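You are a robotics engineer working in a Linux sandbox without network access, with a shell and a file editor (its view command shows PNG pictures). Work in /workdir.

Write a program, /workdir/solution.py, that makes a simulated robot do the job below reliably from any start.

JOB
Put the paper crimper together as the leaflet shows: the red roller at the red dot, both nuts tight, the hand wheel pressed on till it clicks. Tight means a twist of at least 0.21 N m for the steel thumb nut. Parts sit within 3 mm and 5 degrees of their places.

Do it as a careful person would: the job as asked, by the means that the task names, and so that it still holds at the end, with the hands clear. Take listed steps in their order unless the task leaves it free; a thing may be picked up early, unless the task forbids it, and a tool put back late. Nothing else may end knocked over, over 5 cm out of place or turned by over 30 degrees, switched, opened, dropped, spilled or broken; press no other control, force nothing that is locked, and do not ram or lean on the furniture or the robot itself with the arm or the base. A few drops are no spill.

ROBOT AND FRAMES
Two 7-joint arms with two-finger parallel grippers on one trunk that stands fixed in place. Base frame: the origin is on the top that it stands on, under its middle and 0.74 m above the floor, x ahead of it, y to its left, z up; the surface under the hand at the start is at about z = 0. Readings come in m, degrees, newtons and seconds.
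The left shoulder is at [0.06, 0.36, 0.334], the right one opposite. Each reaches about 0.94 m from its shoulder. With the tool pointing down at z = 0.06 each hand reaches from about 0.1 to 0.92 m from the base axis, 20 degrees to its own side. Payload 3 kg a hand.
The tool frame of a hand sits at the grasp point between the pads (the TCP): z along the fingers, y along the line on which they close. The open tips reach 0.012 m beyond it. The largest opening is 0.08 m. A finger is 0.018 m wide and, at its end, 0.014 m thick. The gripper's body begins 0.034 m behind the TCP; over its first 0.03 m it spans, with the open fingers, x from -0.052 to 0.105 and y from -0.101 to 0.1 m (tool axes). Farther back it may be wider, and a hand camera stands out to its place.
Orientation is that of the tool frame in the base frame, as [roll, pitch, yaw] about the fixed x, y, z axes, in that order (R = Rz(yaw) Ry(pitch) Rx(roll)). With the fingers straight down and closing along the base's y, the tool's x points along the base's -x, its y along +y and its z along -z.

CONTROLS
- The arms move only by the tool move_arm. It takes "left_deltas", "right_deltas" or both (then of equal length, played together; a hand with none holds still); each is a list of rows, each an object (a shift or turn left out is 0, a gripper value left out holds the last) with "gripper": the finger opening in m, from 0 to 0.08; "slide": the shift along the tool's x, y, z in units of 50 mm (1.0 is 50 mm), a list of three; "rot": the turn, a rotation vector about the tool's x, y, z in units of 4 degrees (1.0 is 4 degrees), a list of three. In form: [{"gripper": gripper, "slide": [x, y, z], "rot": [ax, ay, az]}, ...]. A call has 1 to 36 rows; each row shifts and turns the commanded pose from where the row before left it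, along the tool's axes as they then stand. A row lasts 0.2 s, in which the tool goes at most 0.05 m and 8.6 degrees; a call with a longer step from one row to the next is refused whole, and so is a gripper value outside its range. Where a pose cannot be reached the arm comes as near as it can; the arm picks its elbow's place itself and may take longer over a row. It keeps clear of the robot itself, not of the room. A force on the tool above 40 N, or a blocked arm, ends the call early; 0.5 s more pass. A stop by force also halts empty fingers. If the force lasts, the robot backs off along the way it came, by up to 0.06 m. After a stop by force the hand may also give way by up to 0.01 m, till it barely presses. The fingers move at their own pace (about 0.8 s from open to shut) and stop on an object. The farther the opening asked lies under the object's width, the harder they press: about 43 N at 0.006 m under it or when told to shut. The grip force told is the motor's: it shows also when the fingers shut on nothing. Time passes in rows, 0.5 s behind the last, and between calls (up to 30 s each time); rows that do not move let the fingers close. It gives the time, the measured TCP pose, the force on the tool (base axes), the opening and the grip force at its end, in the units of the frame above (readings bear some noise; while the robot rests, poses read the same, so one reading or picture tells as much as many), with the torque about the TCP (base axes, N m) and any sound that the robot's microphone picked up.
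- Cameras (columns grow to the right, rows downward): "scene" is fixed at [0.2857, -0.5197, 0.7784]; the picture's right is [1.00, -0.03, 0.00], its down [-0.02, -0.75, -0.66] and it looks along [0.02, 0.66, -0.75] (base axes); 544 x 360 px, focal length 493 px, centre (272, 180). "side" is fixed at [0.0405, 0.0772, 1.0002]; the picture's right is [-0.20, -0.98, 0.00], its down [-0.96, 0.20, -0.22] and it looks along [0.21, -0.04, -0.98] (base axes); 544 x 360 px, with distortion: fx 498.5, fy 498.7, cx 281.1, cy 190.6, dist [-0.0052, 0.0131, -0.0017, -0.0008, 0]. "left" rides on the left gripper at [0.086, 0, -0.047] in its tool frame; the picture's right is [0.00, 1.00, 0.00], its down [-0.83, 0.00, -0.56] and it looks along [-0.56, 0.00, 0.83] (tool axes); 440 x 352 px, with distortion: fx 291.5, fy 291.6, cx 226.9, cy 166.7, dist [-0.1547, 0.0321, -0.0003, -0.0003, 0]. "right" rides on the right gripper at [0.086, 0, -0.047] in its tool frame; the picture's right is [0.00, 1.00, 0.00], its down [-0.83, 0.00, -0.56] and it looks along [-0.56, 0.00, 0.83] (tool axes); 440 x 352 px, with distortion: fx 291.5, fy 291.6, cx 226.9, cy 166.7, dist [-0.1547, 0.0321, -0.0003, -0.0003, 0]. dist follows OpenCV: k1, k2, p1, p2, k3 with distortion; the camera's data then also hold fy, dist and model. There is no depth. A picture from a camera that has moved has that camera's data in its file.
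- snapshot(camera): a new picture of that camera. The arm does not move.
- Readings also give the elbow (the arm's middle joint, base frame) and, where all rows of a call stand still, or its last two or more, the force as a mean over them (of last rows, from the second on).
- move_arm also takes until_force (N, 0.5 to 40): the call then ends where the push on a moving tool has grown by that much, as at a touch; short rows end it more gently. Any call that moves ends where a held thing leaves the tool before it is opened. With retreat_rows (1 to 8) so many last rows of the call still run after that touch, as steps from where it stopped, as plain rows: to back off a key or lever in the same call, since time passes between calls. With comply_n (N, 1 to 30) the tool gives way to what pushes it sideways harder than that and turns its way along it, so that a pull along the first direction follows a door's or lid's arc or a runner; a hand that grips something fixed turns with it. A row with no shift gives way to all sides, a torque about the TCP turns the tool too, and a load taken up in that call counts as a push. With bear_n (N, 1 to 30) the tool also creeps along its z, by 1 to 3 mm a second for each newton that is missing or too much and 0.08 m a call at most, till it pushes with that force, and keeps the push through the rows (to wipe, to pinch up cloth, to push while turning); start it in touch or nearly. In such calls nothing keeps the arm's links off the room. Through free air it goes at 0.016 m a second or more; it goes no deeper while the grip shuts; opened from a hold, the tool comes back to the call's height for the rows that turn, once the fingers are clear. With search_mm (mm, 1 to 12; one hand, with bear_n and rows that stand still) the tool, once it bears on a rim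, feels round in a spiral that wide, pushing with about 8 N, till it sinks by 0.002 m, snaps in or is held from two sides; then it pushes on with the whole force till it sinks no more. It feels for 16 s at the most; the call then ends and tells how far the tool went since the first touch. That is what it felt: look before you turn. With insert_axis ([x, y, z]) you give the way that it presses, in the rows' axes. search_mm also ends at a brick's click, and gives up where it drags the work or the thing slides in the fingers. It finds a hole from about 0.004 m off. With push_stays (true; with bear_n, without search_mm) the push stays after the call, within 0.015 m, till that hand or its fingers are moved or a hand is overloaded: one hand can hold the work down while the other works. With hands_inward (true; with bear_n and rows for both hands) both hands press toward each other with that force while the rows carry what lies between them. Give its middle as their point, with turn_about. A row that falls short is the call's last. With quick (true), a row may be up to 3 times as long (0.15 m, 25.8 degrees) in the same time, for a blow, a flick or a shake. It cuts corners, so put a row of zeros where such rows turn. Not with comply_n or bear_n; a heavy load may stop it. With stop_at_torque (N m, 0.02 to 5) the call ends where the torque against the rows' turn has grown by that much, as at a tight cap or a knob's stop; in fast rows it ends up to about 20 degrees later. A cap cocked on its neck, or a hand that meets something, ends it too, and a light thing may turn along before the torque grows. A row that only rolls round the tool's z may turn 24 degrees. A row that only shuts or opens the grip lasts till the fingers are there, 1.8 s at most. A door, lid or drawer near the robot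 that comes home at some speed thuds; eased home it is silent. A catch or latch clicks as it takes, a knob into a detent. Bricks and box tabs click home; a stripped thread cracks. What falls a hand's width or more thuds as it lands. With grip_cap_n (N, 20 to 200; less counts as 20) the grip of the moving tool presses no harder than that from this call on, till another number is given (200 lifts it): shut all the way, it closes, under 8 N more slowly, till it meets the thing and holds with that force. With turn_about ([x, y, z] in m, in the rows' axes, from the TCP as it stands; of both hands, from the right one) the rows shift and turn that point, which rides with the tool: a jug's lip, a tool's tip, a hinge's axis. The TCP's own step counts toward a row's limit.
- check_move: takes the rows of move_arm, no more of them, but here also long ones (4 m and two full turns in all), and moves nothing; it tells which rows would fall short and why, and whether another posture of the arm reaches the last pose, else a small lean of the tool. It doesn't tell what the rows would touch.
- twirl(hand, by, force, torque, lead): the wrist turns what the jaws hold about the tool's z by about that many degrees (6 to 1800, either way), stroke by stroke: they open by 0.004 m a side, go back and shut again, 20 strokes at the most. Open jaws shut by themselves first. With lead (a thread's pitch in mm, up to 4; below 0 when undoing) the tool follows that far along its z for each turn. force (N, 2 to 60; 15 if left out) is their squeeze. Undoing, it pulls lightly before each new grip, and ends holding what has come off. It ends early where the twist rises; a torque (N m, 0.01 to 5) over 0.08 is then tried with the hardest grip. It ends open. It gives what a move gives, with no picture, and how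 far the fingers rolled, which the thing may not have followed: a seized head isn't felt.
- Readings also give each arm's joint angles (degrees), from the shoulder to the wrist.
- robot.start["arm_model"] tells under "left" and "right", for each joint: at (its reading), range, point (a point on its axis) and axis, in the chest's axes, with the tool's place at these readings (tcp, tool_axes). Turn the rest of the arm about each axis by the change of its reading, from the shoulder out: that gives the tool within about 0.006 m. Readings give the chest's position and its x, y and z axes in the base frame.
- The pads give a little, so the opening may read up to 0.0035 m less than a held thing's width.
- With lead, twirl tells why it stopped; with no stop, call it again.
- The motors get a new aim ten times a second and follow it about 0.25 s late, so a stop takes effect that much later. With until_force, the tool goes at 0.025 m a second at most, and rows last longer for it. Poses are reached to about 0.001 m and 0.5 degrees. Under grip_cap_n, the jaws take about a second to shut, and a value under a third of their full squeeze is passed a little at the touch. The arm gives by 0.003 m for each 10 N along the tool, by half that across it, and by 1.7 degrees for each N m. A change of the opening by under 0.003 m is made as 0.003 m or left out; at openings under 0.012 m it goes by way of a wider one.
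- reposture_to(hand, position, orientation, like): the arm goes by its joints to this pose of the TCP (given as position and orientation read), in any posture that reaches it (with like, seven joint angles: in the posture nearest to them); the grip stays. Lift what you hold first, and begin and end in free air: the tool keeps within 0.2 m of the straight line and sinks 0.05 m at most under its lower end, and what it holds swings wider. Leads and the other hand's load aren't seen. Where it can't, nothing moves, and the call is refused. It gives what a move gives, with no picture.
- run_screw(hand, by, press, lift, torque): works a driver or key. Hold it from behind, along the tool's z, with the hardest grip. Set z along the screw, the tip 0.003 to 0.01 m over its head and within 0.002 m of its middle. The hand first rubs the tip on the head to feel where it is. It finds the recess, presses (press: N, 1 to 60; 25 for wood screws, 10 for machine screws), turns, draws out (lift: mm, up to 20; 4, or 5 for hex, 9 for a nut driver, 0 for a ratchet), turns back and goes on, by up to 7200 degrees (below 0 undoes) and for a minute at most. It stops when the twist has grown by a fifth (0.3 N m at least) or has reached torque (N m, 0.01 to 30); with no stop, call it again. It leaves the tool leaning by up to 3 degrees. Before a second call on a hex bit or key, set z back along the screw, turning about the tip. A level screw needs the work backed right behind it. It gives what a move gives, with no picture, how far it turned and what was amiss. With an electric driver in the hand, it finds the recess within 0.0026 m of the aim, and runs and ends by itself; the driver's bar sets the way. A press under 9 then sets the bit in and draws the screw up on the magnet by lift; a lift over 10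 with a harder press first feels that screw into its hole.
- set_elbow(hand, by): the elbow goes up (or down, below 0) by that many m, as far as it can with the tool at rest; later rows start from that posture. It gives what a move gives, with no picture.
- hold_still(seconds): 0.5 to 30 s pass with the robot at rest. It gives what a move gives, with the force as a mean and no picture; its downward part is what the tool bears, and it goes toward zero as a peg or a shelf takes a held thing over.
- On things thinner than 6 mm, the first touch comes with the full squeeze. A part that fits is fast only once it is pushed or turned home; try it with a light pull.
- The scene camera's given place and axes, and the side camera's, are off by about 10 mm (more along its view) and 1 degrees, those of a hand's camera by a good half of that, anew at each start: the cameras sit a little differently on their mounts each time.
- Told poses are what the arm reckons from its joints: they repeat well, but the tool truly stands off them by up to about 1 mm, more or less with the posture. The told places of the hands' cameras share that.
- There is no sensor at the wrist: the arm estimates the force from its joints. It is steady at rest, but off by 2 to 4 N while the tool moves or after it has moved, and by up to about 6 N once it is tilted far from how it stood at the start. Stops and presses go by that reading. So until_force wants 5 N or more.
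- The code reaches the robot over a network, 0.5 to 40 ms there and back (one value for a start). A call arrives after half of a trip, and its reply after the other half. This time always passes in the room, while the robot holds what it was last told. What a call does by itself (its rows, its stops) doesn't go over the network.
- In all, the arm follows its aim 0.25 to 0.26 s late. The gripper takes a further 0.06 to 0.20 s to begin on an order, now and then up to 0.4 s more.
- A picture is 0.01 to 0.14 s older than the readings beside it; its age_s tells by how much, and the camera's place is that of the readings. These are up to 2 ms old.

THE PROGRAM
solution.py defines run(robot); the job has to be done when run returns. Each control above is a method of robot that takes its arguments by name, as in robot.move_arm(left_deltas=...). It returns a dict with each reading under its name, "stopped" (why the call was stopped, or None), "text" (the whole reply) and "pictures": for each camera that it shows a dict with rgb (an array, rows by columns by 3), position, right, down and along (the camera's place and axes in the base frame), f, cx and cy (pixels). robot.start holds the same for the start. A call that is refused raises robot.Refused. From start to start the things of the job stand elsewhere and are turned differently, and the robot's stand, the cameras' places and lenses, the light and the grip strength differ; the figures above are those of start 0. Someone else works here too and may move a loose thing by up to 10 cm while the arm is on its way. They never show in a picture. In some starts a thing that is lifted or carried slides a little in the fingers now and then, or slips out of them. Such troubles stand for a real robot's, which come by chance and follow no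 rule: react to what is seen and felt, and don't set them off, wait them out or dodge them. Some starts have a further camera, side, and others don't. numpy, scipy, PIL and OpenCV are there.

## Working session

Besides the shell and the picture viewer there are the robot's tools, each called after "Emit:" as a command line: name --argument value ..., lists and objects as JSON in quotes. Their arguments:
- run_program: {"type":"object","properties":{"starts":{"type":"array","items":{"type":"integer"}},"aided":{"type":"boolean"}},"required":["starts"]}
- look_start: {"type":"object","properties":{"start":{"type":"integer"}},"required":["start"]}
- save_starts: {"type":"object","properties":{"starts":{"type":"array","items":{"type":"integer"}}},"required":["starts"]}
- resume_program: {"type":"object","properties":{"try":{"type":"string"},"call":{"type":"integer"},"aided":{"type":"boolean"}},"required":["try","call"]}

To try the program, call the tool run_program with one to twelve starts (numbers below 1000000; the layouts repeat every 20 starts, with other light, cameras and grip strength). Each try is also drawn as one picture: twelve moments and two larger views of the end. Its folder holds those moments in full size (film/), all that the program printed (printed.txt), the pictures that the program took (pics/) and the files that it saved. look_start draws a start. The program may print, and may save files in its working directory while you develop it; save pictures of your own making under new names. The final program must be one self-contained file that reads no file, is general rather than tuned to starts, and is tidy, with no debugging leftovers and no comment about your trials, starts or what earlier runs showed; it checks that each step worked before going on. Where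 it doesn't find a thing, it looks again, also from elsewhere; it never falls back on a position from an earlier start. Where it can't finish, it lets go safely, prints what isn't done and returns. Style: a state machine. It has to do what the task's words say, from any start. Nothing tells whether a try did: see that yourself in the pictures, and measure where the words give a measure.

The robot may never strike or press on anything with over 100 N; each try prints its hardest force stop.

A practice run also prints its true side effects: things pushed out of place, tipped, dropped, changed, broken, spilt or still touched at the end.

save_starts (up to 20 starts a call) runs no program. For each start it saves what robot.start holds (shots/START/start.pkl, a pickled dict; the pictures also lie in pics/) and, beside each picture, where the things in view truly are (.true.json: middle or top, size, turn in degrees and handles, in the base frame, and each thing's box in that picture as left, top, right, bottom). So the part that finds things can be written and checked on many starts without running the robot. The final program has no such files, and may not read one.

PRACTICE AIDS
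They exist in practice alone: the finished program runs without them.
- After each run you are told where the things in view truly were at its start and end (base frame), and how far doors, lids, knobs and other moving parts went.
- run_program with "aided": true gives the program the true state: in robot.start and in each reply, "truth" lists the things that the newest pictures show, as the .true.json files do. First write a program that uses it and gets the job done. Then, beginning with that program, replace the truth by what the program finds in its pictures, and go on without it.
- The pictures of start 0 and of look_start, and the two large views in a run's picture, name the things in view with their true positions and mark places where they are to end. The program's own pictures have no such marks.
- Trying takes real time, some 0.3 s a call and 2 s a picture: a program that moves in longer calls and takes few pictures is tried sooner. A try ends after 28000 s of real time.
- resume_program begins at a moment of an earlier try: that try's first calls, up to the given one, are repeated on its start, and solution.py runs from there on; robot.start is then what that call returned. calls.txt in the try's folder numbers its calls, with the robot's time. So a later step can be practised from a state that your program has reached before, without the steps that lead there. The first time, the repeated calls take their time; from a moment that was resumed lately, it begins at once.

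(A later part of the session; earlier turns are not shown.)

```bash
cd /workdir; cat src/75_errands* src/80_job*
```

```text
# ---------------------------------------------------------------- deciding what to do next

@dataclass
class Errand:
    """A plan with its purpose: to bring a part to a seat or, without one, to lay it down elsewhere."""

    plan: Plan
    seat: Seat = None


def seat_goals(bench, seat):
    pose = bench.seated(seat).pose.shifted(seat.slack * MM * Z)
    if seat.shape.is_round:
        return around_the_axis(pose.p)
    return [(Pose(pose.p, pose.R @ about(Z, yaw)), 0.0) for yaw in (0, 180)]


def table_goals(bench, thing, tilts):
    """The new poses on the free places of the table with one of the tilts; each of these has a cost.

    A roller stands much more safely with its shaft in a hole of a parts block.
    """
    goals, places = [], bench.free_places(thing)
    for tilt, cost in tilts:
        if thing.shape in (DRIVE, IDLER) and tilt < 3:
            for mouth in bench.free_holes(thing):
                goals += around_the_axis(mouth + (thing.shape.half - SHAFT) * Z, 0.0, 15, cost)
            cost += AWKWARD
        for (rank, place), side in itertools.product(enumerate(places), (1, -1) if tilt % 180 else (1,)):
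            if flat(place - thing.pose.p) > 0.05 or abs(tilt - thing.tilt) > 3:
                middle = resting(thing.shape, place, 0.0, tilt).pose.p
                goals += around_the_axis(middle, side * tilt, 45, cost + 0.15 * rank)
    return goals


def settled(shape, pose):
    """A part as it comes to lie when it is let go on the table in a pose."""
    tilt = angle_between(pose.axis, Z)
    if not shape.is_small:
        return Thing(shape, pose)
    return resting(shape, pose.p, 0.0, min(shape.tilts, key=lambda rest: abs(rest - tilt)), bearing(pose.axis))


def plan_seating(bench, thing, seats, arms, things, limit=DEAR):
    """The errand that brings a part straight to one of the seats among these things, or None."""
    seats = ([seat for seat in seats if bench.is_started(thing, seat)]
             or [seat for seat in seats if not set(bench.blocking(seat)) & set(things)])
    if not seats or set(bench.resting_on(thing)) & set(things):
        return None
    if not upright(thing) and (thing.shape.is_small or thing.shape is IDLER):
        return None
    holds = straight_holds(thing) if thing.shape is NUT else square_holds(thing)
    goals = Goals([goal for seat in seats for goal in seat_goals(bench, seat)])
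    plan = plan_move(thing, holds, goals, arms, bench.around(things), limit, enough=1.5)
    return plan and Errand(plan, min(seats, key=lambda seat: flat(bench.seated(seat).pose.p - plan.put.thing.p)))


def turning_tilts(thing):
    """The tilts at which to let go of a part so that it comes to lie nearer to upright, each with a cost."""
    if upright(thing) or not thing.shape.is_round:
        return []
    if not thing.shape.is_small:
        return [(0, 0.0)]
    if thing.tilt < 120:
        return [(0, 0.0), (7, 0.3), (14, 0.8), (21, 2.5)]
    return [(90, 0.0), (97, 0.2), (103, 0.8)] + ([] if thing.shape is WHEEL else [(110, 2.0)])


def outlook(bench, thing, arms, things):
    """What the next move of a part will cost: turning it, or else seating it."""
    if tilts := turning_tilts(thing):
        holds, goals = square_holds(thing), table_goals(bench, thing, tilts)
    else:
        holds = straight_holds(thing) if thing.shape is NUT else square_holds(thing)
        goals = [goal for seat in SEATS if seat.shape is thing.shape and not bench.occupant(seat)
                 for goal in seat_goals(bench, seat)]
    plan = plan_move(thing, holds, Goals(goals), dict.fromkeys(arms, 0.0), bench.around(things), enough=2.5)
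    return plan.cost if plan else DEAR


def plan_laying(bench, thing, arms, things, tries=6):
    """The errand that lays a part on a free place, as near to upright as the hand can turn it, or None.

    Of some tries, that one is taken which is cheapest together with the move after it.
    """
    if set(bench.resting_on(thing)) & set(things):
        return None
    around, as_it_lies = bench.around(things), [(0 if upright(thing) else thing.tilt, 0.0)]
    for family, tilts in ((square_holds, turning_tilts(thing)), (square_holds, as_it_lies), (rough_holds, as_it_lies)):
        holds, goals, best = family(thing), table_goals(bench, thing, tilts), (math.inf, None)
        for _ in range(tries):
            plan = plan_move(thing, holds, Goals(goals), arms, around, enough=2.5)
            if plan is None:
                break
            then = settled(thing.shape, plan.put.thing)
            cost = outlook(bench, then, arms, things) if tries > 1 else 0.0
            best = min(best, (plan.cost + cost, plan), key=lambda pair: pair[0])
            if cost < AWKWARD:
                break
            goals = [(pose, cost) for pose, cost in goals if flat(pose.p - then.pose.p) > MM
                     or not upright(then) and pose.axis[:2] @ then.pose.axis[:2] < 0.2]
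        if best[1]:
            return Errand(best[1])
    return None


def grasp_cost(bench, thing, arms, things):
    """What it costs to take a part from among these things; most of all from under one of them."""
    above = np.vstack([other.skin for other in things])
    if level_gaps(thing.skin, above[above[:, 2] > thing.top + 0.03]).min() < 1.5 * MM:
        return 2 * AWKWARD
    plan = plan_move(thing, square_holds(thing), None, dict.fromkeys(arms, 0.0), bench.around(things), 2 * AWKWARD, 2.0)
    return plan.cost if plan else 2 * AWKWARD


def later_trouble(bench, thing, seats, arms):
    """What it will cost to take a part once these seats are filled, if that is more than it does now."""
    if level_gaps(thing.skin, bench.base.skin).min() > 0.11:
        return 0.0
    standing = bench.others(*bench.loose())
    later = grasp_cost(bench, thing, arms, standing + [bench.seated(seat) for seat in seats])
    return later if later > AWKWARD / 2 and grasp_cost(bench, thing, arms, standing) < later - 1 else 0.0


def plan_clearing(bench, places, is_freed, arms, *spared):
    """The errand that lays aside a loose part near the places without which is_freed holds, or None."""
    def distance(other):
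        return level_gaps(other.skin, np.array(places)).min()

    near = sorted((other for other in bench.loose() if other not in spared and distance(other) < 0.15), key=distance)
    if not near or not is_freed(bench.others(*spared, *near)):
        return None
    culprits = (other for other in near if is_freed(bench.others(*spared, other)))
    return first(plan_laying(bench, other, arms, bench.others(other)) for other in itertools.chain(culprits, near))


def plan_rescue(bench, thing, arms):
    """The errand that lays a part aside or, where that cannot be done yet, one that is in its way."""
    return (plan_laying(bench, thing, arms, bench.others(thing))
            or plan_clearing(bench, [thing.pose.p],
                             lambda things: plan_laying(bench, thing, arms, things, 1), arms, thing))


def first(results):
    return next(filter(None, results), None)


def next_errand(bench, seats, arms):
    """What brings the present step on, or None. Parts that the step would shut in are taken out first."""
    parts = bench.loose(seats[0].shape)
    errand = first(plan_rescue(bench, thing, arms) for thing in bench.loose()
                   if thing not in parts and later_trouble(bench, thing, seats, arms) > AWKWARD)
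    if errand:
        return errand
    urgency, limit = dict.fromkeys(parts, 0.0), math.inf
    if len(parts) > len(seats):
        urgency = {thing: later_trouble(bench, thing, SEATS[:7], arms) + 5 * (thing.foot > 5 * MM) for thing in parts}
    for thing in sorted(parts, key=lambda part: -urgency[part]):
        if better := plan_seating(bench, thing, seats, arms, bench.others(thing), min(DEAR, limit + urgency[thing])):
            errand, limit = better, better.plan.cost - urgency[thing] - 1.0
    places = [bench.seated(seat).pose.p for seat in seats]
    return (errand
            or first(plan_clearing(bench, [thing.pose.p, *places],
                                   lambda things: plan_seating(bench, thing, seats, arms, things), arms, thing)
                     for thing in parts)
            or first(plan_rescue(bench, thing, arms) for thing in sorted(parts, key=lambda part: part.tilt)))


def viewpoints(bench, thing, arm, count=3):
    """Stances from which the arm's camera sees the thing from near and from different sides."""
    around, others, points = bench.around(), bench.others(thing), thing.skin[::5]
    options = []
    for yaw in range(0, 360, 30):
        tools = [Pose(thing.pose.p * (1, 1, 0) + (thing.top + rise) * Z - 0.2 * rise * heading(yaw), tool_axes(yaw))
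                 for rise in (0.08, 0.12, 0.17)]
        candidates = [Candidate(thing.pose, thing.pose.inverse() @ tool, arm.opening, around,
                                rank / 2 + 8 * behind(points, tool.place(CAMERA), others, thing).mean())
                      for rank, tool in enumerate(tools)
                      if min(around.hand_gap(tool), around.finger_gap(tool, arm.opening)) > 0.015]
        options += filter(None, [best_stance(arm, sorted(candidates, key=lambda option: option.cost), 8.0)])
    chosen = []
    for stance in sorted(options, key=lambda stance: stance.cost):
        if all(stance.tool.apart(other.tool)[1] > 80 for other in chosen):
            chosen.append(stance)
    return sorted(chosen[:count], key=lambda stance: stance.q[6])


# ---------------------------------------------------------------- the job

PATIENCE = 8            # setbacks or detours in a row after which the job is given up
SEATED = 2 * MM         # how far over its seat a part may rest
TOUCH = 7               # N
TIGHT = 0.21            # N m
THREAD = 1.25 * MM      # the pitch of the studs


class Job:
    """A state machine: each state is a method that does one thing and gives the next state."""

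    def __init__(self, robot):
        self.troubles = (Setback, robot.Refused, ValueError, cv2.error)
        self.left, self.right = Arm(robot, "left"), Arm(robot, "right")
        self.left.twin, self.right.twin = self.right, self.left
        self.arm = self.right
        self.bench = Bench()
        self.errand = None
        self.suspect = None
        self.held = None
        self.hold = None
        self.setbacks = 0
        self.detours = 0
        self.searches = 0
        self.pulls = 0
        self.firm = 0
        self.doubts = {}

    def run(self):
        state = self.begin
        while state:
            try:
                state = state()
            except self.troubles as trouble:
                print(f"{state.__name__}: {trouble}")
                self.setbacks += 1
                state = self.recover if self.setbacks <= PATIENCE else self.give_up

    # -- helpers

    @property
    def plan(self):
        return self.errand.plan

    def arms(self):
        """What it costs to use each arm."""
        return {self.arm: 0.0, self.arm.twin: 1.5}

    def park(self, arm):
        if np.abs(arm.q - arm.parked).max() > 3:
            travel(arm, arm.chain.forward(arm.parked)[0], arm.parked, self.bench.around())

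    def use(self, arm):
        self.park(arm.twin)
        self.arm = arm

    def make_round(self, arm):
        """Pictures of the whole bench."""
        self.use(arm)
        swivel, stops = ROUNDS[arm.name]
        height, pitch = GAZES[self.searches % len(GAZES)]
        poses = [Pose(np.array([x, y, height]), tool_axes(yaw, pitch)) for x, y, yaw in stops]
        travel(arm, poses[0], arm.chain.posture(poses[0], swivel), self.bench.around())
        arm.grip(0.08)
        views = []
        for pose in poses:
            arm.feel(pose, 0.045)
            views.append(arm.look())
        return views

    def look_closely(self, thing):
        """Pictures of a thing from several sides."""
        stops = viewpoints(self.bench, thing, self.arm)
        if len(stops) < 2 and len(other := viewpoints(self.bench, thing, self.arm.twin)) > len(stops):
            self.use(self.arm.twin)
            stops = other
        views = []
        for stance in stops:
            travel(self.arm, stance.tool, stance.q, self.bench.around())
            descend(self.arm, stance, 0.0)
            views.append(self.arm.look())
        return views

    def still_holding(self):
        return abs(self.arm.opening - self.hold.width) < self.hold.play

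    def held_now(self):
        """The held part where it is now."""
        if not self.still_holding():
            raise Setback(f"the {self.held.shape.name} is not in the hand")
        self.held.pose = self.arm.tool @ self.hold.pose
        return self.held

    def tool_for(self, pose):
        """The hand's pose that has the held part at this pose, its foot exactly so even if the hand leans."""
        tool = pose @ self.hold.pose.inverse()
        foot = self.hold.pose.place(-self.held.shape.half * Z)
        return tool.shifted((self.arm.aim.R - self.arm.tool.R) @ foot)

    def let_go(self):
        """Opens the fingers and rises off the part, which is a thing on the bench again."""
        thing, self.held = self.held_now(), None
        self.bench.things.append(thing)
        self.arm.grip(self.plan.put.opening)
        return thing

    def is_down(self):
        """Whether the held part is as low as its seat lets it go, allowing for a slide in the fingers."""
        thing = self.held_now()
        over = thing.pose.p[2] - self.plan.put.thing.p[2] - (SEATED if thing.shape.half < 0.03 else 4 * SEATED)
        if 0 < over < 0.012:
            drop = sag(thing, self.arm.look())
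            if drop > 1.5 * MM:
                self.hold.pose = self.hold.pose.shifted(-drop * self.arm.tool.R[2])
                over -= drop
        return over < 0

    def to_nut(self, roll=0.0):
        """Brings the open jaws round the nut that is on its stud."""
        R = self.plan.put.tool.R
        self.arm.move(Pose(self.plan.thing.pose.p - R @ self.hold.pose.p, R @ about(Z, roll)))

    def twists(self):
        """Turns the nut on in small steps with the hardest grip, and gives the twist after each as felt in letting go.

        The pads carry most on the nut's flats, so the steps sweep over some of these.
        """
        arm = self.arm
        self.to_nut(-35)
        for _ in range(10):
            arm.grip(0.0)
            arm.roll(7, 3.6)
            strained = arm.moment
            arm.grip(self.plan.put.opening)
            yield (strained - arm.moment)[2]

    def clicked(self):
        return any(word in self.arm.heard for word in ("snap", "click"))

    def back_off(self, thing):
        self.arm.rise(max(0.045, thing.top + 0.03 - self.arm.tool.p[2]))

    def fastening(self):
        """The state that follows when the held part stands on its seat."""
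        return {NUT: self.screw, WHEEL: self.press}.get(self.errand.seat.shape, self.release)

    # -- finding out

    def begin(self):
        """Gets to know the bench and the cameras."""
        views = self.make_round(self.left) + self.make_round(self.right)
        if not self.bench.learn(views):
            self.searches += 1
            raise Setback("the crimper's base is not found")
        self.bench.complete(views)
        self.bench.clutter = find_clutter(views, self.bench.things)
        return self.choose

    def survey(self):
        """Looks over the bench again: first with the arm at work, and with the other if a part is still missing."""
        self.searches += 1
        bench, views = self.bench, []
        for arm in (self.arm, self.arm.twin):
            views += self.make_round(arm)
            bench.check(views)
            bench.check_crimper(views)
            bench.complete(views)
            if not any(map(bench.missing, KIT)):
                break
        return self.choose

    def inspect(self):
        """Finds out from near how a doubtful part lies, and whether it is one at all."""
        thing, bench = self.suspect, self.bench
        views = self.look_closely(thing)
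        found = find_parts(views, thing.shape, bench.others(thing), 1, thing) if views else [thing]
        if not found or views and found[0].score < (SUSPECTED + BELIEVED) / 2:
            bench.refute([thing])
            raise Setback(f"no {thing.shape.name} shows where one was expected")
        bench.things = [*bench.others(thing), replace(found[0], inspected=True)]
        return self.choose

    def choose(self):
        """Decides which part goes where next."""
        seats = self.bench.open_seats()
        if not seats:
            return self.finish
        if seats[0].shape is DRIVE and not self.bench.dot_seen:
            raise Setback("the red dot is not found")
        if not self.bench.loose(seats[0].shape):
            self.bench.refuted.clear()
            raise Setback(f"no {seats[0].shape.name} is found")
        self.errand = next_errand(self.bench, seats, self.arms())
        if self.errand is None:
            self.bench.refute([part for part in self.bench.loose(seats[0].shape) if not part.inspected])
            self.left.failed, self.right.failed = [], []
            raise Setback(f"there is no way to bring the {seats[0].label} to its place")
        thing = self.plan.thing
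        doubtful = thing.score < (SURE if thing.shape.is_small else BELIEVED + 0.04) or not upright(thing)
        if thing.shape.is_round and doubtful and not thing.inspected:
            self.suspect = thing
            return self.inspect
        self.detours += self.errand.seat is None
        return self.approach if self.detours <= 2 * PATIENCE else self.give_up

    # -- fetching a part

    def approach(self):
        """Brings the open hand over the part, and makes sure that all still lies as it did."""
        arm, thing, pick, bench = self.plan.arm, self.plan.thing, self.plan.pick, self.bench
        self.use(arm)
        travel(arm, pick.tool, pick.q, bench.around())
        arm.grip(pick.opening)
        if gone := bench.check([arm.look()]):
            raise Setback(f"the {gone[0].shape.name} is no longer where it was")
        descend(arm, pick, max(0.045, thing.top + 0.03 - pick.tool.p[2]))
        view, before = arm.look(), thing.pose
        if gone := bench.check([view]):
            raise Setback(f"the {gone[0].shape.name} is no longer where it was")
        fit([thing], [on_floor(2 * MM)], [view], bench.things)
        distance, angle = before.apart(thing.pose)
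        if distance > 3 * MM or angle > 8:
            self.detours += 1
            return self.choose
        change = thing.pose @ before.inverse()
        pick.tool, pick.thing = change @ pick.tool, change @ pick.thing
        return self.grasp

    def grasp(self):
        """Shuts the fingers on the part and lifts it, unless it only needs fastening."""
        arm, thing, pick, hold = self.arm, self.plan.thing, self.plan.pick, self.plan.hold
        arm.move(pick.tool.shifted(max(8 * MM, thing.top + 0.015 - pick.tool.p[2]) * Z), 0.015)
        if arm.feel(pick.tool, 3 * MM, until_force=10) and arm.tool.apart(pick.tool)[0] > 2.5 * MM:
            arm.failed.append(pick.tool)
            raise Setback(f"the fingers met something beside the {thing.shape.name}")
        measured = arm.tool.inverse() @ pick.thing
        arm.grip(0.0)
        if abs(arm.opening - hold.width) > hold.play:
            thing.inspected, thing.score = False, 0.0
            raise Setback(f"the fingers did not get the {thing.shape.name}")
        # The pads centre the part and square it to themselves; in their plane it stays as it was.
        lean = rotvec_of(measured.R @ hold.pose.R.T)[1]
        place = np.array([measured.p[0], hold.pose.p[1], measured.p[2]])
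        self.hold = replace(hold, pose=Pose(place, turn(lean * Y) @ hold.pose.R), width=arm.opening)
        self.held, arm.heard = thing, ""
        self.bench.things.remove(thing)
        if self.errand.seat and self.bench.is_started(thing, self.errand.seat):
            self.plan.put = pick
            return self.fastening()
        arm.rise(0.024)
        return self.carry

    def carry(self):
        """Takes the part to above where it is to go."""
        put = self.plan.put
        travel(self.arm, put.tool, put.q, self.bench.around(), self.hold.pose.place(self.held_now().shape.skin))
        self.held_now()
        return self.insert if self.errand.seat else self.lay

    def lay(self):
        """Sets the part down on the table, or in a hole of a parts block."""
        arm, put = self.arm, self.plan.put
        descend(arm, put, 0.015 if self.held.shape.is_small else 0.01 + SHAFT)
        arm.feel(self.tool_for(put.thing).shifted(-3 * MM * Z), 2 * MM, until_force=TOUCH - 1)
        thing = self.let_go()
        self.back_off(thing)
        thing.inspected, thing.score = False, 0.0
        if thing.foot < 5 * MM:
            thing.pose = settled(thing.shape, thing.pose).pose
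        self.suspect = thing
        return self.inspect

    # -- putting it in its place

    def insert(self):
        """Lowers the part into its seat, and feels round for it where it rests too high."""
        arm, put, seat = self.arm, self.plan.put, self.errand.seat
        part = self.bench.seated(seat)
        self.doubts.pop(seat, None)
        standing = np.vstack([thing.skin for thing in self.bench.things if thing.fixed and thing.shape is not LEAFLET])
        entry = standing[level_gaps(standing, part.skin) < 3 * MM, 2].max() - part.foot - seat.slack * MM
        descend(arm, put, entry + 0.025)
        arm.move(self.tool_for(put.thing).shifted((entry + 0.012) * Z), 0.008)
        goal = self.tool_for(put.thing)
        for reach in (0, 4, 7, 11):
            if reach:
                arm.play([{}, {}], bear_n=10, search_mm=reach, insert_axis=(-arm.tool.R[2]).tolist())
                goal = arm.aim.shifted((put.thing.p - self.held_now().pose.p) * Z)
            if not reach or not self.is_down():
                arm.feel(goal.shifted(-6 * MM * Z), (2 if entry < 0.04 else 4) * MM, until_force=TOUCH)
            if self.is_down():
                return self.fastening()
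        raise Setback(f"the {seat.label} does not go in")

    def screw(self):
        """Runs the nut down its stud till it resists or must be down."""
        arm, nut = self.arm, self.plan.thing
        if self.held:
            self.let_go()
            self.firm = self.pulls = 0
        way = (nut.pose.p - self.bench.seated(self.errand.seat).pose.p)[2]
        turns, stopped = arm.twirl(2.0 if way > THREAD else 1.0, THREAD, 1.4 * TIGHT, self.plan.put.opening)
        nut.pose = nut.pose.shifted(-np.clip(way, 0.0, turns * THREAD) * Z)
        self.to_nut()
        return self.tighten if stopped or way < THREAD else self.screw

    def tighten(self):
        """Pulls at the nut till it has twice stood more than the twist that counts as tight."""
        twists = []
        for twist in self.twists():
            twists.append(twist)
            self.firm += twist > 1.2 * TIGHT
            if self.firm == 2:
                break
        self.pulls += 1
        if self.firm < 2 and self.pulls < PATIENCE:
            return self.screw if np.mean(twists) < TIGHT / 3 else self.tighten
        if self.firm < 2:
            self.doubts[self.errand.seat] = "a thumb nut slipped in the fingers before it stood the twist asked for"
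        self.back_off(self.plan.thing)
        return self.verify

    def press(self):
        """Presses the hand wheel on till it clicks, if need be with the fingertips."""
        arm = self.arm
        for force in (20, 28):
            if not self.clicked():
                arm.feel(arm.aim.shifted(-0.016 * Z), 1.5 * MM, until_force=force)
        thing = self.let_go()
        self.back_off(thing)
        if not self.clicked():
            arm.grip(0.0)
            top = Pose(thing.pose.p + (thing.shape.half + 0.012) * Z, swing(arm.aim.axis, -Z) @ arm.aim.R)
            arm.move(top.shifted(0.01 * Z))
            arm.feel(top.shifted(-0.016 * Z), 1.5 * MM, until_force=33)
            self.back_off(thing)
        if not self.clicked():
            self.doubts[self.errand.seat] = "the hand wheel was pressed hard, but no click was heard"
        return self.verify

    def release(self):
        self.back_off(self.let_go())
        return self.verify

    def verify(self):
        """Looks whether the part sits in its place."""
        thing, seat, bench = self.plan.thing, self.errand.seat, self.bench
        part, views = bench.seated(seat), [self.arm.look()]
        thing.pose = part.pose
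        if seating(thing, views, bench.things) < SUSPECTED:
            views += self.look_closely(thing)
        bench.things.remove(thing)
        if seating(part, views, bench.things) < SUSPECTED:
            raise Setback(f"the {seat.label} is not in its place")
        bench.things.append(part)
        bench.look_for_dot(views)
        print(f"{seat.label}: in place")
        self.setbacks = self.detours = 0
        return self.choose

    # -- when something goes wrong, and at the end

    def recover(self):
        """Frees the hand, laying aside what it holds, and has the bench looked at again."""
        arm, bench = self.arm, self.bench
        if self.held and self.still_holding():
            thing, pick = self.held_now(), self.plan.pick
            if flat(arm.tool.p - pick.tool.p) < 0.01 and arm.tool.apart(pick.tool)[1] < 3 and not arm.shuns(pick.tool):
                arm.failed.append(pick.tool)
                self.errand = Errand(replace(self.plan, put=pick))
                return self.lay
            tilt = angle_between(pick.thing.axis, Z) if thing.shape.is_round else 0.0
            put = first(best_stance(arm, Goals(goals).candidates(self.hold, bench.around()))
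                        for goals in (table_goals(bench, thing, [(tilt, 0.0)]), [(pick.thing, 0.0)]))
            if put is None:
                return self.give_up
            self.errand = Errand(replace(self.plan, put=put))
            return self.carry
        self.held = None
        if arm.tool.p[2] < TRAVEL_LEVEL:
            arm.grip(max(arm.opening, self.plan.pick.opening if self.errand else 0.0))
            arm.feel(arm.aim.shifted(0.04 * Z), 5 * MM, until_force=BUMP)
        return self.survey if bench.base else self.begin

    def give_up(self):
        """Sets down what is in the hand, as softly as can be."""
        arm = self.arm
        try:
            if self.held and self.still_holding():
                arm.feel(arm.aim.shifted(-self.held_now().foot * Z), 4 * MM, until_force=TOUCH)
                self.back_off(self.let_go())
        except self.troubles as trouble:
            print(f"give_up: {trouble}")
        return self.finish

    def finish(self):
        """Takes the hands away and tells how the job stands."""
        for arm in (self.arm, self.arm.twin):
            try:
                self.park(arm)
            except self.troubles as trouble:
                print(f"finish: {trouble}")
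        missing = [seat.label for seat in SEATS if not (self.bench.base and self.bench.occupant(seat))]
        print(f"Not done: {', '.join(missing)}." if missing else "The crimper is put together.")
        for doubt in self.doubts.values():
            print(f"Not confirmed: {doubt}.")
        return None


def run(robot):
    Job(robot).run()
```

```bash
cd /workdir; cat t43.py; echo ------; cat t45.py; echo -----; cat rl.py; echo ----; cat dev.py; echo ----; cat src/00_head.py src/05_dims.py
```

```text
# first survey on saved runs vs truth
from rl import *; import sys
for r in sys.argv[1:]:
    V=[v for v in views(r) if v.tag=='begin'][:14]; t0=time.time()
    for m in {v.mount for v in V}: m.correct(np.zeros(6))
    b=Bench(); ok=b.learn(V)
    if not ok: print(r,'NO BASE'); continue
    b.complete(V); tr=[x for v in V for x in (v.truth or [])]
    s=f'{r[4:]} {time.time()-t0:.0f}s base{b.base.score*100:.0f} dot{int(b.dot_seen)} |'
    for t in b.loose():
        x=true_of(t,tr); e=(t.pose.p-x['centre'])*1e3; bad=np.abs(e).max()>2.5 or abs(t.tilt-x['tilt'])>3 and not (t.shape in(IDLER,SLEEVE) and abs(180-t.tilt-x['tilt'])<3)
        s+=f" {t.shape.name[:2]}{t.score*100:.0f}"+(f" !!{t.pose.p*1e3} e{e} t{t.tilt:.0f}/{x['tilt']}" if bad else '')
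    s+=''.join(f' MISSING {k.name}' for k in KIT if len(b.loose(k))<KIT[k])
    print(s,flush=True)
------
# collect candidates (true and phantom) of small parts from saved rounds
from rl import *; import sys
def groups(r):
    V=views(r); out=[]; cur=[]
    for v in V:
        if v.tag in('begin','survey'):
            if cur and v.n-cur[-1].n>8: out.append(cur); cur=[]
            cur.append(v)
        elif cur: out.append(cur); cur=[]
    return out+[cur]*bool(cur)
if __name__=='__main__':
  res=[]
  for a in sys.argv[2:]:
    r,k=a.split(':'); V=groups(r)[int(k)][:14]; S=pickle.load(open(rdir(r)+'/states.pkl','rb')); n=min(s['n'] for s in S if s['n']>=V[-1].n)
    b=state(r,n).bench; tr=[x for v in V for x in v.truth]
    for shape in (NUT,WHEEL,BUSH):
        known=[t for t in b.things if t.fixed or t.shape is not shape and (t.shape not in KIT or np.linalg.norm(true_of(t,tr)['centre']-t.pose.p)<.006)]
        for rounds in guess_rounds(V,shape,known,{NUT:9,WHEEL:5,BUSH:7}[shape]):
            t=settle(rounds,V,known)
            if t and t.score>.2:
                x=true_of(t,tr); d=np.linalg.norm(x['centre']-t.pose.p); ok=1 if d<.003 and abs(t.tilt-x['tilt'])<6 else 0.5 if d<.015 else 0
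                res.append((a,shape.name,t.pose.p,t.pose.R,t.score,ok,[(o.shape.name,o.pose.p,o.pose.R) for o in known]))
    pickle.dump(res,open(sys.argv[1],'wb')); print(a,len(res),flush=True)
-----
from k import *
import pickle,glob,time
np.set_printoptions(precision=1,suppress=True,linewidth=200)
SHAPES={s.name:s for s in (BASE,PLATE,BLOCK,LEAFLET,BUSH,NUT,WHEEL,SLEEVE,DRIVE,IDLER,PEG)}
TN={BUSH:'brass bush',NUT:'steel thumb nut',WHEEL:'hand wheel',SLEEVE:'spacer sleeve',DRIVE:'drive roller',IDLER:'idle roller',PLATE:'bearing plate',BLOCK:'parts block'}
def rdir(r): return sorted(glob.glob(f'/workdir/runs/{r}*'))[0]
def desc(t): return f"{t.shape.name}{t.pose.p*1e3} t{t.tilt:.0f} s{t.score:.2f}"
def views(r):
    raw=pickle.load(open(rdir(r)+'/views.pkl','rb')); M={}
    for x in raw[::-1]:
        if x['hand'] not in M: m=M[x['hand']]=Mount(); m.correct(x['err']); m.grey=x['grey']
    for h,m in M.items():
        if m.grey is None:
            st=pickle.load(open(rdir(r)+'/states.pkl','rb'))[-1]['mounts'][h]; m.correct(st[0]); m.grey=st[1]
    out=[]
    for x in raw:
        v=View(x['pic'],M[x['hand']],Pose(x['p'],x['R']),x['w']); v.tag,v.n,v.truth,v.hand=x['tag'],x['n'],x['truth'],x['hand']
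        v.things=[Thing(SHAPES[n],Pose(p,R),f) for n,p,R,f in x['things']]
        v.held=x['held'] and Thing(SHAPES[x['held'][0]],v.tool@Pose(*x['held'][1:])); out.append(v)
    return out
def true_of(t,truth):
    c=[x for x in (truth or []) if x['name']==TN.get(t.shape)]
    return min(c,key=lambda x:np.linalg.norm(x['centre']-t.pose.p)) if c else None
class R_: Refused=KeyError
def job(i=0):
    r=R_(); r.start=pickle.load(open(f'/workdir/shots/{i}/start.pkl','rb')); return Job(r)
def state(r,n):
    st=[s for s in pickle.load(open(rdir(r)+'/states.pkl','rb')) if s['n']==n][0]; j=job()
    b=j.bench; b.things=[Thing(SHAPES[n],Pose(p,R),f,s,i) for n,p,R,f,s,i in st['things']]; b.base=b.things[0]
    b.clutter,b.walls,b.dot_seen=st['clutter'],st['walls'],st['dot']; j.arm=getattr(j,st['arm'])
    b.backdrop=Surroundings([t for t in b.things if t.shape is LEAFLET][0].skin,b.walls)
    for a in (j.left,j.right): a.failed=[Pose(*x) for x in st['failed'][a.name]]
    return j
def pdesc(e):
    if e is None: return 'NONE'
    p=e.plan; yp=lambda s:f"y{bearing(np.cross(Z,s.tool.R[:,1])*-1):.0f} p{math.degrees(math.asin(np.clip(-s.tool.R[2,0],-1,1))):.0f} c{s.cost:.1f}"
    return f"{p.arm.name[0]} {desc(p.thing)[:-6]} -> {e.seat and (e.seat.label,e.seat.x) or f'table{p.put.thing.p*1e3} t{angle_between(p.put.thing.axis,Z):.0f}'} cost {p.cost:.1f} | {yp(p.pick)} | {yp(p.put)}"
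def topview(b,label=''):
    S=700; im=np.full((int(.78*S),int(1.0*S),3),235,np.uint8); px=lambda p:np.c_[(0.64-p[:,1])*S,(0.73-p[:,0])*S].astype(int)
    C={BUSH:(0,170,220),NUT:(130,130,130),WHEEL:(0,0,0),SLEEVE:(60,60,60),DRIVE:(0,0,220),IDLER:(200,150,100),PLATE:(0,200,0),BASE:(0,110,0),BLOCK:(110,160,200),LEAFLET:(220,200,200),PEG:(0,0,0)}
    for t in sorted(b.things,key=lambda t:t.top if t.shape is not BASE else .018):
        for part in t.shape.body: cv2.fillConvexPoly(im,cv2.convexHull(px(t.pose.place(part))),C[t.shape])
        if t.shape.is_round and not upright(t): cv2.putText(im,'%.0f'%t.tilt,tuple(px(t.pose.p[None])[0]+[8,0]),0,.4,(255,0,0))
    for u in px(b.clutter): cv2.circle(im,tuple(u),2,(255,0,255),-1)
    cv2.circle(im,tuple(px(np.zeros((1,3)))[0]),int(.085*S),(0,0,0),1); x=int((.64-b.walls[1])*S); cv2.line(im,(x,0),(x,999),(0,0,0))
    cv2.putText(im,label,(10,20),0,.6,(0,0,0)); return im
----


# ================================================================ development hooks
import pickle, time, os, traceback
np.set_printoptions(precision=1, suppress=True, linewidth=200)
LOG=open('log.txt','w'); T0=time.time(); VIEWS=[]; CUR={'state':'','truth':None,'n':0}
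def log(*a): print(f'[{time.time()-T0:.0f}s c{CUR["n"]}]',*a,file=LOG,flush=True)
TN={BUSH:'brass bush',NUT:'steel thumb nut',WHEEL:'hand wheel',SLEEVE:'spacer sleeve',DRIVE:'drive roller',IDLER:'idle roller',PLATE:'bearing plate',BLOCK:'parts block'}
def desc(t): return f"{t.shape.name}{t.pose.p*1e3} t{t.tilt:.0f} s{t.score:.2f}"
def true_of(t):
    c=[x for x in (CUR['truth'] or []) if x['name']==TN.get(t.shape)]
    return min(c,key=lambda x:np.linalg.norm(x['centre']-t.pose.p)) if c else None
LIMIT=1200; P0=time.process_time()
def watch():
    if time.process_time()-P0>LIMIT: log('WATCHDOG'); raise RuntimeError('watchdog')
_plan_move=plan_move
def plan_move(*a,**k):
    watch(); return _plan_move(*a,**k)
class Spy:
    def __init__(s,r): s.r=r; s.start=r.start; s.Refused=r.Refused
    def __getattr__(s,n):
        def f(**k):
            CUR['n']+=1; watch()
            try: r=getattr(s.r,n)(**k)
            except s.r.Refused as e: log('   REFUSED',n,e); raise
            if n=='snapshot': CUR['truth']=r.get('truth'); CUR['pic']=r['pictures'][k['camera']]
            elif n=='check_move':
                if any('fall short' in q for q in r): log('   check',r['text'][:200])
            else:
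                h=k.get('hand') or ('left' if 'left_deltas' in k else 'right')
                o={a:b for a,b in k.items() if a in('until_force','search_mm','stop_at_torque','torque')}
                log('    ',n[:5],h[0],np.array(r[h+'_position'])*1e3,'w%.1f'%(r[h+'_gripper_width']*1e3),'F',r[h+'_force'],o or '',(r.get('stopped') or '')[:110].replace('stopped in ',''),r.get('heard') or '',r.get('fingers rolled') or '')
            return r
        return f
_look=Arm.look
def look(self):
    v=_look(self); j=CUR['job']
    VIEWS.append(dict(tag=CUR['state'],truth=CUR['truth'],hand=self.name,pic=dict(CUR['pic'],rgb=np.asarray(CUR['pic']['rgb'],np.uint8)),p=self.tool.p,R=self.tool.R,w=self.opening,q=self.q,n=CUR['n'],
        err=self.mount.error,grey=self.mount.grey,things=[(t.shape.name,t.pose.p,t.pose.R,t.fixed) for t in j.bench.things],
        held=j.held and (j.held.shape.name,j.hold.pose.p,j.hold.pose.R)))
    return v
Arm.look=look
_check=Bench.check
def check(self,views):
    before={t:t.pose for t in self.things}; g=_check(self,views)
    for t in g:
        x=true_of(t); log('  GONE',desc(t),x and (x['centre'],x['tilt']))
    return g
Bench.check=check
def snap_state(j):
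    b=j.bench
    return dict(things=[(t.shape.name,t.pose.p,t.pose.R,t.fixed,t.score,t.inspected) for t in b.things],clutter=b.clutter,walls=b.walls,dot=b.dot_seen,arm=j.arm.name,n=CUR['n'],
      mounts={a.name:(a.mount.error,a.mount.grey) for a in (j.left,j.right)},failed={a.name:[(p.p,p.R) for p in a.failed] for a in (j.left,j.right)})
STATES=[]; COUNT={}
def wrap_state(name):
    f=getattr(Job,name)
    def g(self):
        CUR['state']=name; CUR['job']=self; log(name); t=time.time()
        if name=='choose': STATES.append(snap_state(self))
        if name==globals().get('STOP_AT'): return None
        COUNT[name]=COUNT.get(name,0)+1
        if globals().get('FAULTS',{}).get(name)==COUNT[name]:
            if name=='press': self.back_off(self.let_go())
            log('  INJECTED'); raise Setback('injected')
        try: r=f(self)
        except Setback as e: log('  SETBACK',e); raise
        if name in('begin','survey','inspect'):
            log('  walls',self.bench.walls*1e3,'dot',self.bench.dot_seen,'base',self.bench.base.pose.p*1e3,'%.1f'%bearing(self.bench.base.pose.R[:,0]),'; '.join(desc(t) for t in self.bench.loose()))
        if name=='choose' and r!=self.finish:
            p=self.plan; yp=lambda s:f"yaw{bearing(np.cross(Z,s.tool.R[:,1])*-1):.0f} pit{math.degrees(math.asin(np.clip(-s.tool.R[2,0],-1,1))):.0f} o{s.opening*1e3:.0f} c{s.cost:.1f}"
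            log(f"  PLAN {time.time()-t:.0f}s",p.arm.name,desc(p.thing),'->',self.errand.seat and (self.errand.seat.label,self.errand.seat.x) or f"table{p.put.thing.p*1e3} t{angle_between(p.put.thing.axis,Z):.0f}",f"cost {p.cost:.1f} hold",p.hold.pose.p*1e3,'|',yp(p.pick),'|',yp(p.put))
        if name=='approach' and (x:=true_of(self.plan.thing)): log('  err',(self.plan.thing.pose.p-x['centre'])*1e3)
        if name=='carry' and globals().get('SLID'):
            v=self.arm.look(); x=true_of(self.held)
            if x: log('  slid',(x['centre']-self.held.pose.p)@self.arm.tool.R*1e3,'tilt',x['tilt'],'%.1f'%self.held.tilt)
        if name=='insert' and self.held: log('  over seat',(self.held.pose.p-self.plan.put.thing.p)*1e3)
        if name=='verify' and (x:=true_of(self.plan.thing)): log('  true seat',(x['centre']-self.plan.thing.pose.p)*1e3,x['tilt'])
        return r
    g.__name__=name; setattr(Job,name,g)
for n in 'begin survey inspect choose approach grasp carry lay insert screw tighten press release verify recover give_up finish'.split(): wrap_state(n)
_seating=seating
def seating(thing,views,others):
    r=_seating(thing,views,others)
    if CUR['state']!='survey' or (r<.3)==(thing in others): log('  seating %.2f'%r,desc(thing),len(views))
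    return r
_tw=Job.twists
def twists(self):
    for r in _tw(self): log('  twist %.2f'%r); yield r
Job.twists=twists
_sag=sag
def sag(t,v):
    r=_sag(t,v); x=true_of(t); log('  sag %.1f'%(r*1e3),x and (x['centre']-t.pose.p)*1e3); return r
SHAPES={s.name:s for s in (BASE,PLATE,BLOCK,LEAFLET,BUSH,NUT,WHEEL,SLEEVE,DRIVE,IDLER,PEG)}
def restore(j,st):
    b=j.bench; b.things=[Thing(SHAPES[n],Pose(p,R),f,s,i) for n,p,R,f,s,i in st['things']]; b.base=b.things[0]
    b.clutter,b.walls,b.dot_seen=st['clutter'],st['walls'],st['dot']; j.arm=getattr(j,st['arm'])
    b.backdrop=Surroundings([t for t in b.things if t.shape is LEAFLET][0].skin,b.walls)
    for a in (j.left,j.right):
        a.mount.correct(st['mounts'][a.name][0]); a.mount.grey=st['mounts'][a.name][1]; a.failed=[Pose(*x) for x in st['failed'][a.name]]
def run(robot):
    import builtins; out=[]
    global print
    try:
        if globals().get('RESUME'):
            st=[s for s in pickle.load(open(f'/workdir/runs/{RESUME[0]}/states.pkl','rb')) if s['n']==RESUME[1]][0]
            s0=pickle.load(open('/workdir/shots/0/start.pkl','rb')); robot.start=dict(s0,**robot.hold_still(seconds=0.5)); CUR['n']=RESUME[1]+1
            j=Job(Spy(robot)); restore(j,st); j.begin=j.choose
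        else: j=Job(Spy(robot))
        j.run()
    finally:
        pickle.dump(VIEWS,open('views.pkl','wb')); pickle.dump(STATES,open('states.pkl','wb')); log('END cpu %.0f'%(time.process_time()-P0))
----
"""Assembles the paper crimper that the leaflet shows."""

import itertools
import math
from dataclasses import dataclass, replace
from functools import cache, cached_property, reduce

import cv2
import numpy as np
from scipy import ndimage
from scipy.spatial import cKDTree
from scipy.spatial.distance import cdist
from scipy.spatial.transform import Rotation

MM = 0.001
X, Y, Z = np.eye(3)
DOWN = np.diag([-1.0, 1.0, -1.0])


def unit(v):
    return v / np.maximum(np.linalg.norm(v, axis=-1, keepdims=True), 1e-12)


def turn(rotvec):
    """The rotation matrix of a rotation vector in radians."""
    return cv2.Rodrigues(np.asarray(rotvec, float))[0]


def about(axis, degrees):
    return turn(np.asarray(axis) * math.radians(degrees))


def rotvec_of(R):
    cosine = (R.trace() - 1) / 2
    if cosine < -0.9:
        return Rotation.from_matrix(R).as_rotvec()
    skew = np.array([R[2, 1] - R[1, 2], R[0, 2] - R[2, 0], R[1, 0] - R[0, 1]]) / 2
    sine = math.hypot(*skew)
    return skew * (math.atan2(sine, cosine) / max(sine, 1e-12))


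def heading(degrees):
    return np.array([math.cos(math.radians(degrees)), math.sin(math.radians(degrees)), 0.0])


def bearing(v):
    return math.degrees(math.atan2(v[1], v[0]))


def wrap(degrees):
    return (degrees + 180.0) % 360.0 - 180.0


def roll_pitch_yaw(R):
    yaw = bearing(R[:, 0])
    rest = about(Z, -yaw) @ R
    return [bearing((rest[1, 1], -rest[1, 2])), bearing((rest[0, 0], -rest[2, 0])), yaw]


def angle_between(a, b):
    return math.degrees(math.acos(np.clip(unit(a) @ unit(b), -1.0, 1.0)))


def swing(a, b):
    """The shortest rotation that takes direction a to direction b."""
    return about(unit(np.cross(a, b)), angle_between(a, b))


def flat(v):
    """The distance in the table's plane."""
    return math.hypot(v[0], v[1])


def tool_axes(yaw, pitch=0.0):
    """Fingers down, the camera looking toward yaw; pitch raises its gaze."""
    return about(Z, yaw) @ about(Y, -pitch) @ DOWN


@dataclass
class Pose:
    p: np.ndarray
    R: np.ndarray

    def __matmul__(self, other):
        return Pose(self.p + self.R @ other.p, self.R @ other.R)

    def inverse(self):
        return Pose(-self.R.T @ self.p, self.R.T)

    def place(self, points):
        return self.p + np.asarray(points) @ self.R.T

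    def local(self, points):
        return (np.asarray(points) - self.p) @ self.R

    def shifted(self, by):
        return Pose(self.p + by, self.R)

    def toward(self, other, share):
        spin = rotvec_of(self.R.T @ other.R)
        return Pose(self.p + share * (other.p - self.p), self.R @ turn(share * spin))

    def apart(self, other):
        """The distance and the angle in degrees to another pose."""
        spin = rotvec_of(self.R.T @ other.R)
        return np.linalg.norm(other.p - self.p), math.degrees(np.linalg.norm(spin))

    @property
    def axis(self):
        return self.R[:, 2]


# ---------------------------------------------------------------- settings

AREA = ((0.09, 0.72), (-0.32, 0.54))    # where parts are looked for
KIT_REACH = 0.33                        # how far to the right of the base its own parts are laid out
NEAREST_WALLS = (0.65, 0.53)            # kept to until the walls have been seen
LEAFLET_LEAN = 36
FAINT = 0.025                           # the brightness step per pixel from which an edge counts
MOUNT_DOUBT = np.array([5 * MM, 5 * MM, 8 * MM, 0.015, 0.015, 0.015])
SUSPECTED, BELIEVED, SURE = 0.24, 0.38, 0.55    # how well the pictures bear a thing out
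CAMERA = np.array([0.086, 0.0, -0.047])
ROBOT_GAP = 20 * MM
TRAVEL_LEVEL = 0.175                    # above the finished crimper
OPEN_MIDDLE = np.array([0.38, 0.05, 0.0])
# Where room is short, a swing starts and ends so much higher, and so much nearer to the open middle.
DETOURS = ((0, 0), (0.04, 0), (0, 0.07), (0.04, 0.07), (0, 0.14), (0.09, 0), (0.09, 0.14), (0.15, 0.07), (0.22, 0.14))
SWIVELS = (0, 15, -15, 30, -30, 50, -50)
STRETCHED, FOLDED = 28, 145             # the bends of an elbow between which it is at ease
AWKWARD = 5.0                           # the cost from which a grasp is better avoided
DEAR = 16.0                             # the cost from which a plan is not used
BUMP = 15                               # N, the push at which a hand that comes down stops
NO_POINTS = np.zeros((0, 3))

# The place, the yaw and the elbow's swivel of a hand that is out of the way.
PARKING = {"left": ((0.36, 0.33, 0.62), -90, 15), "right": ((0.34, -0.42, 0.55), 0, 0)}
# The elbow's swivel, and x, y and yaw of the hand, for the pictures of the whole bench.
ROUNDS = {"left": (25, [(0.34, 0.36, 0), (0.34, 0.17, 0), (0.40, 0.33, -90), (0.46, 0.33, -170), (0.46, 0.15, -170)]),
          "right": (0, [(0.32, -0.15, 0), (0.32, 0.05, 0), (0.32, 0.20, 0), (0.34, 0.17, 90), (0.38, 0.0, 90),
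                        (0.38, -0.18, 90), (0.42, -0.12, 180), (0.42, 0.12, 180), (0.38, 0.12, 235)])}
# The hand's height and pitch on such a round; each new search takes the next of these.
GAZES = ((0.3, -10), (0.315, -16), (0.33, -22))
```

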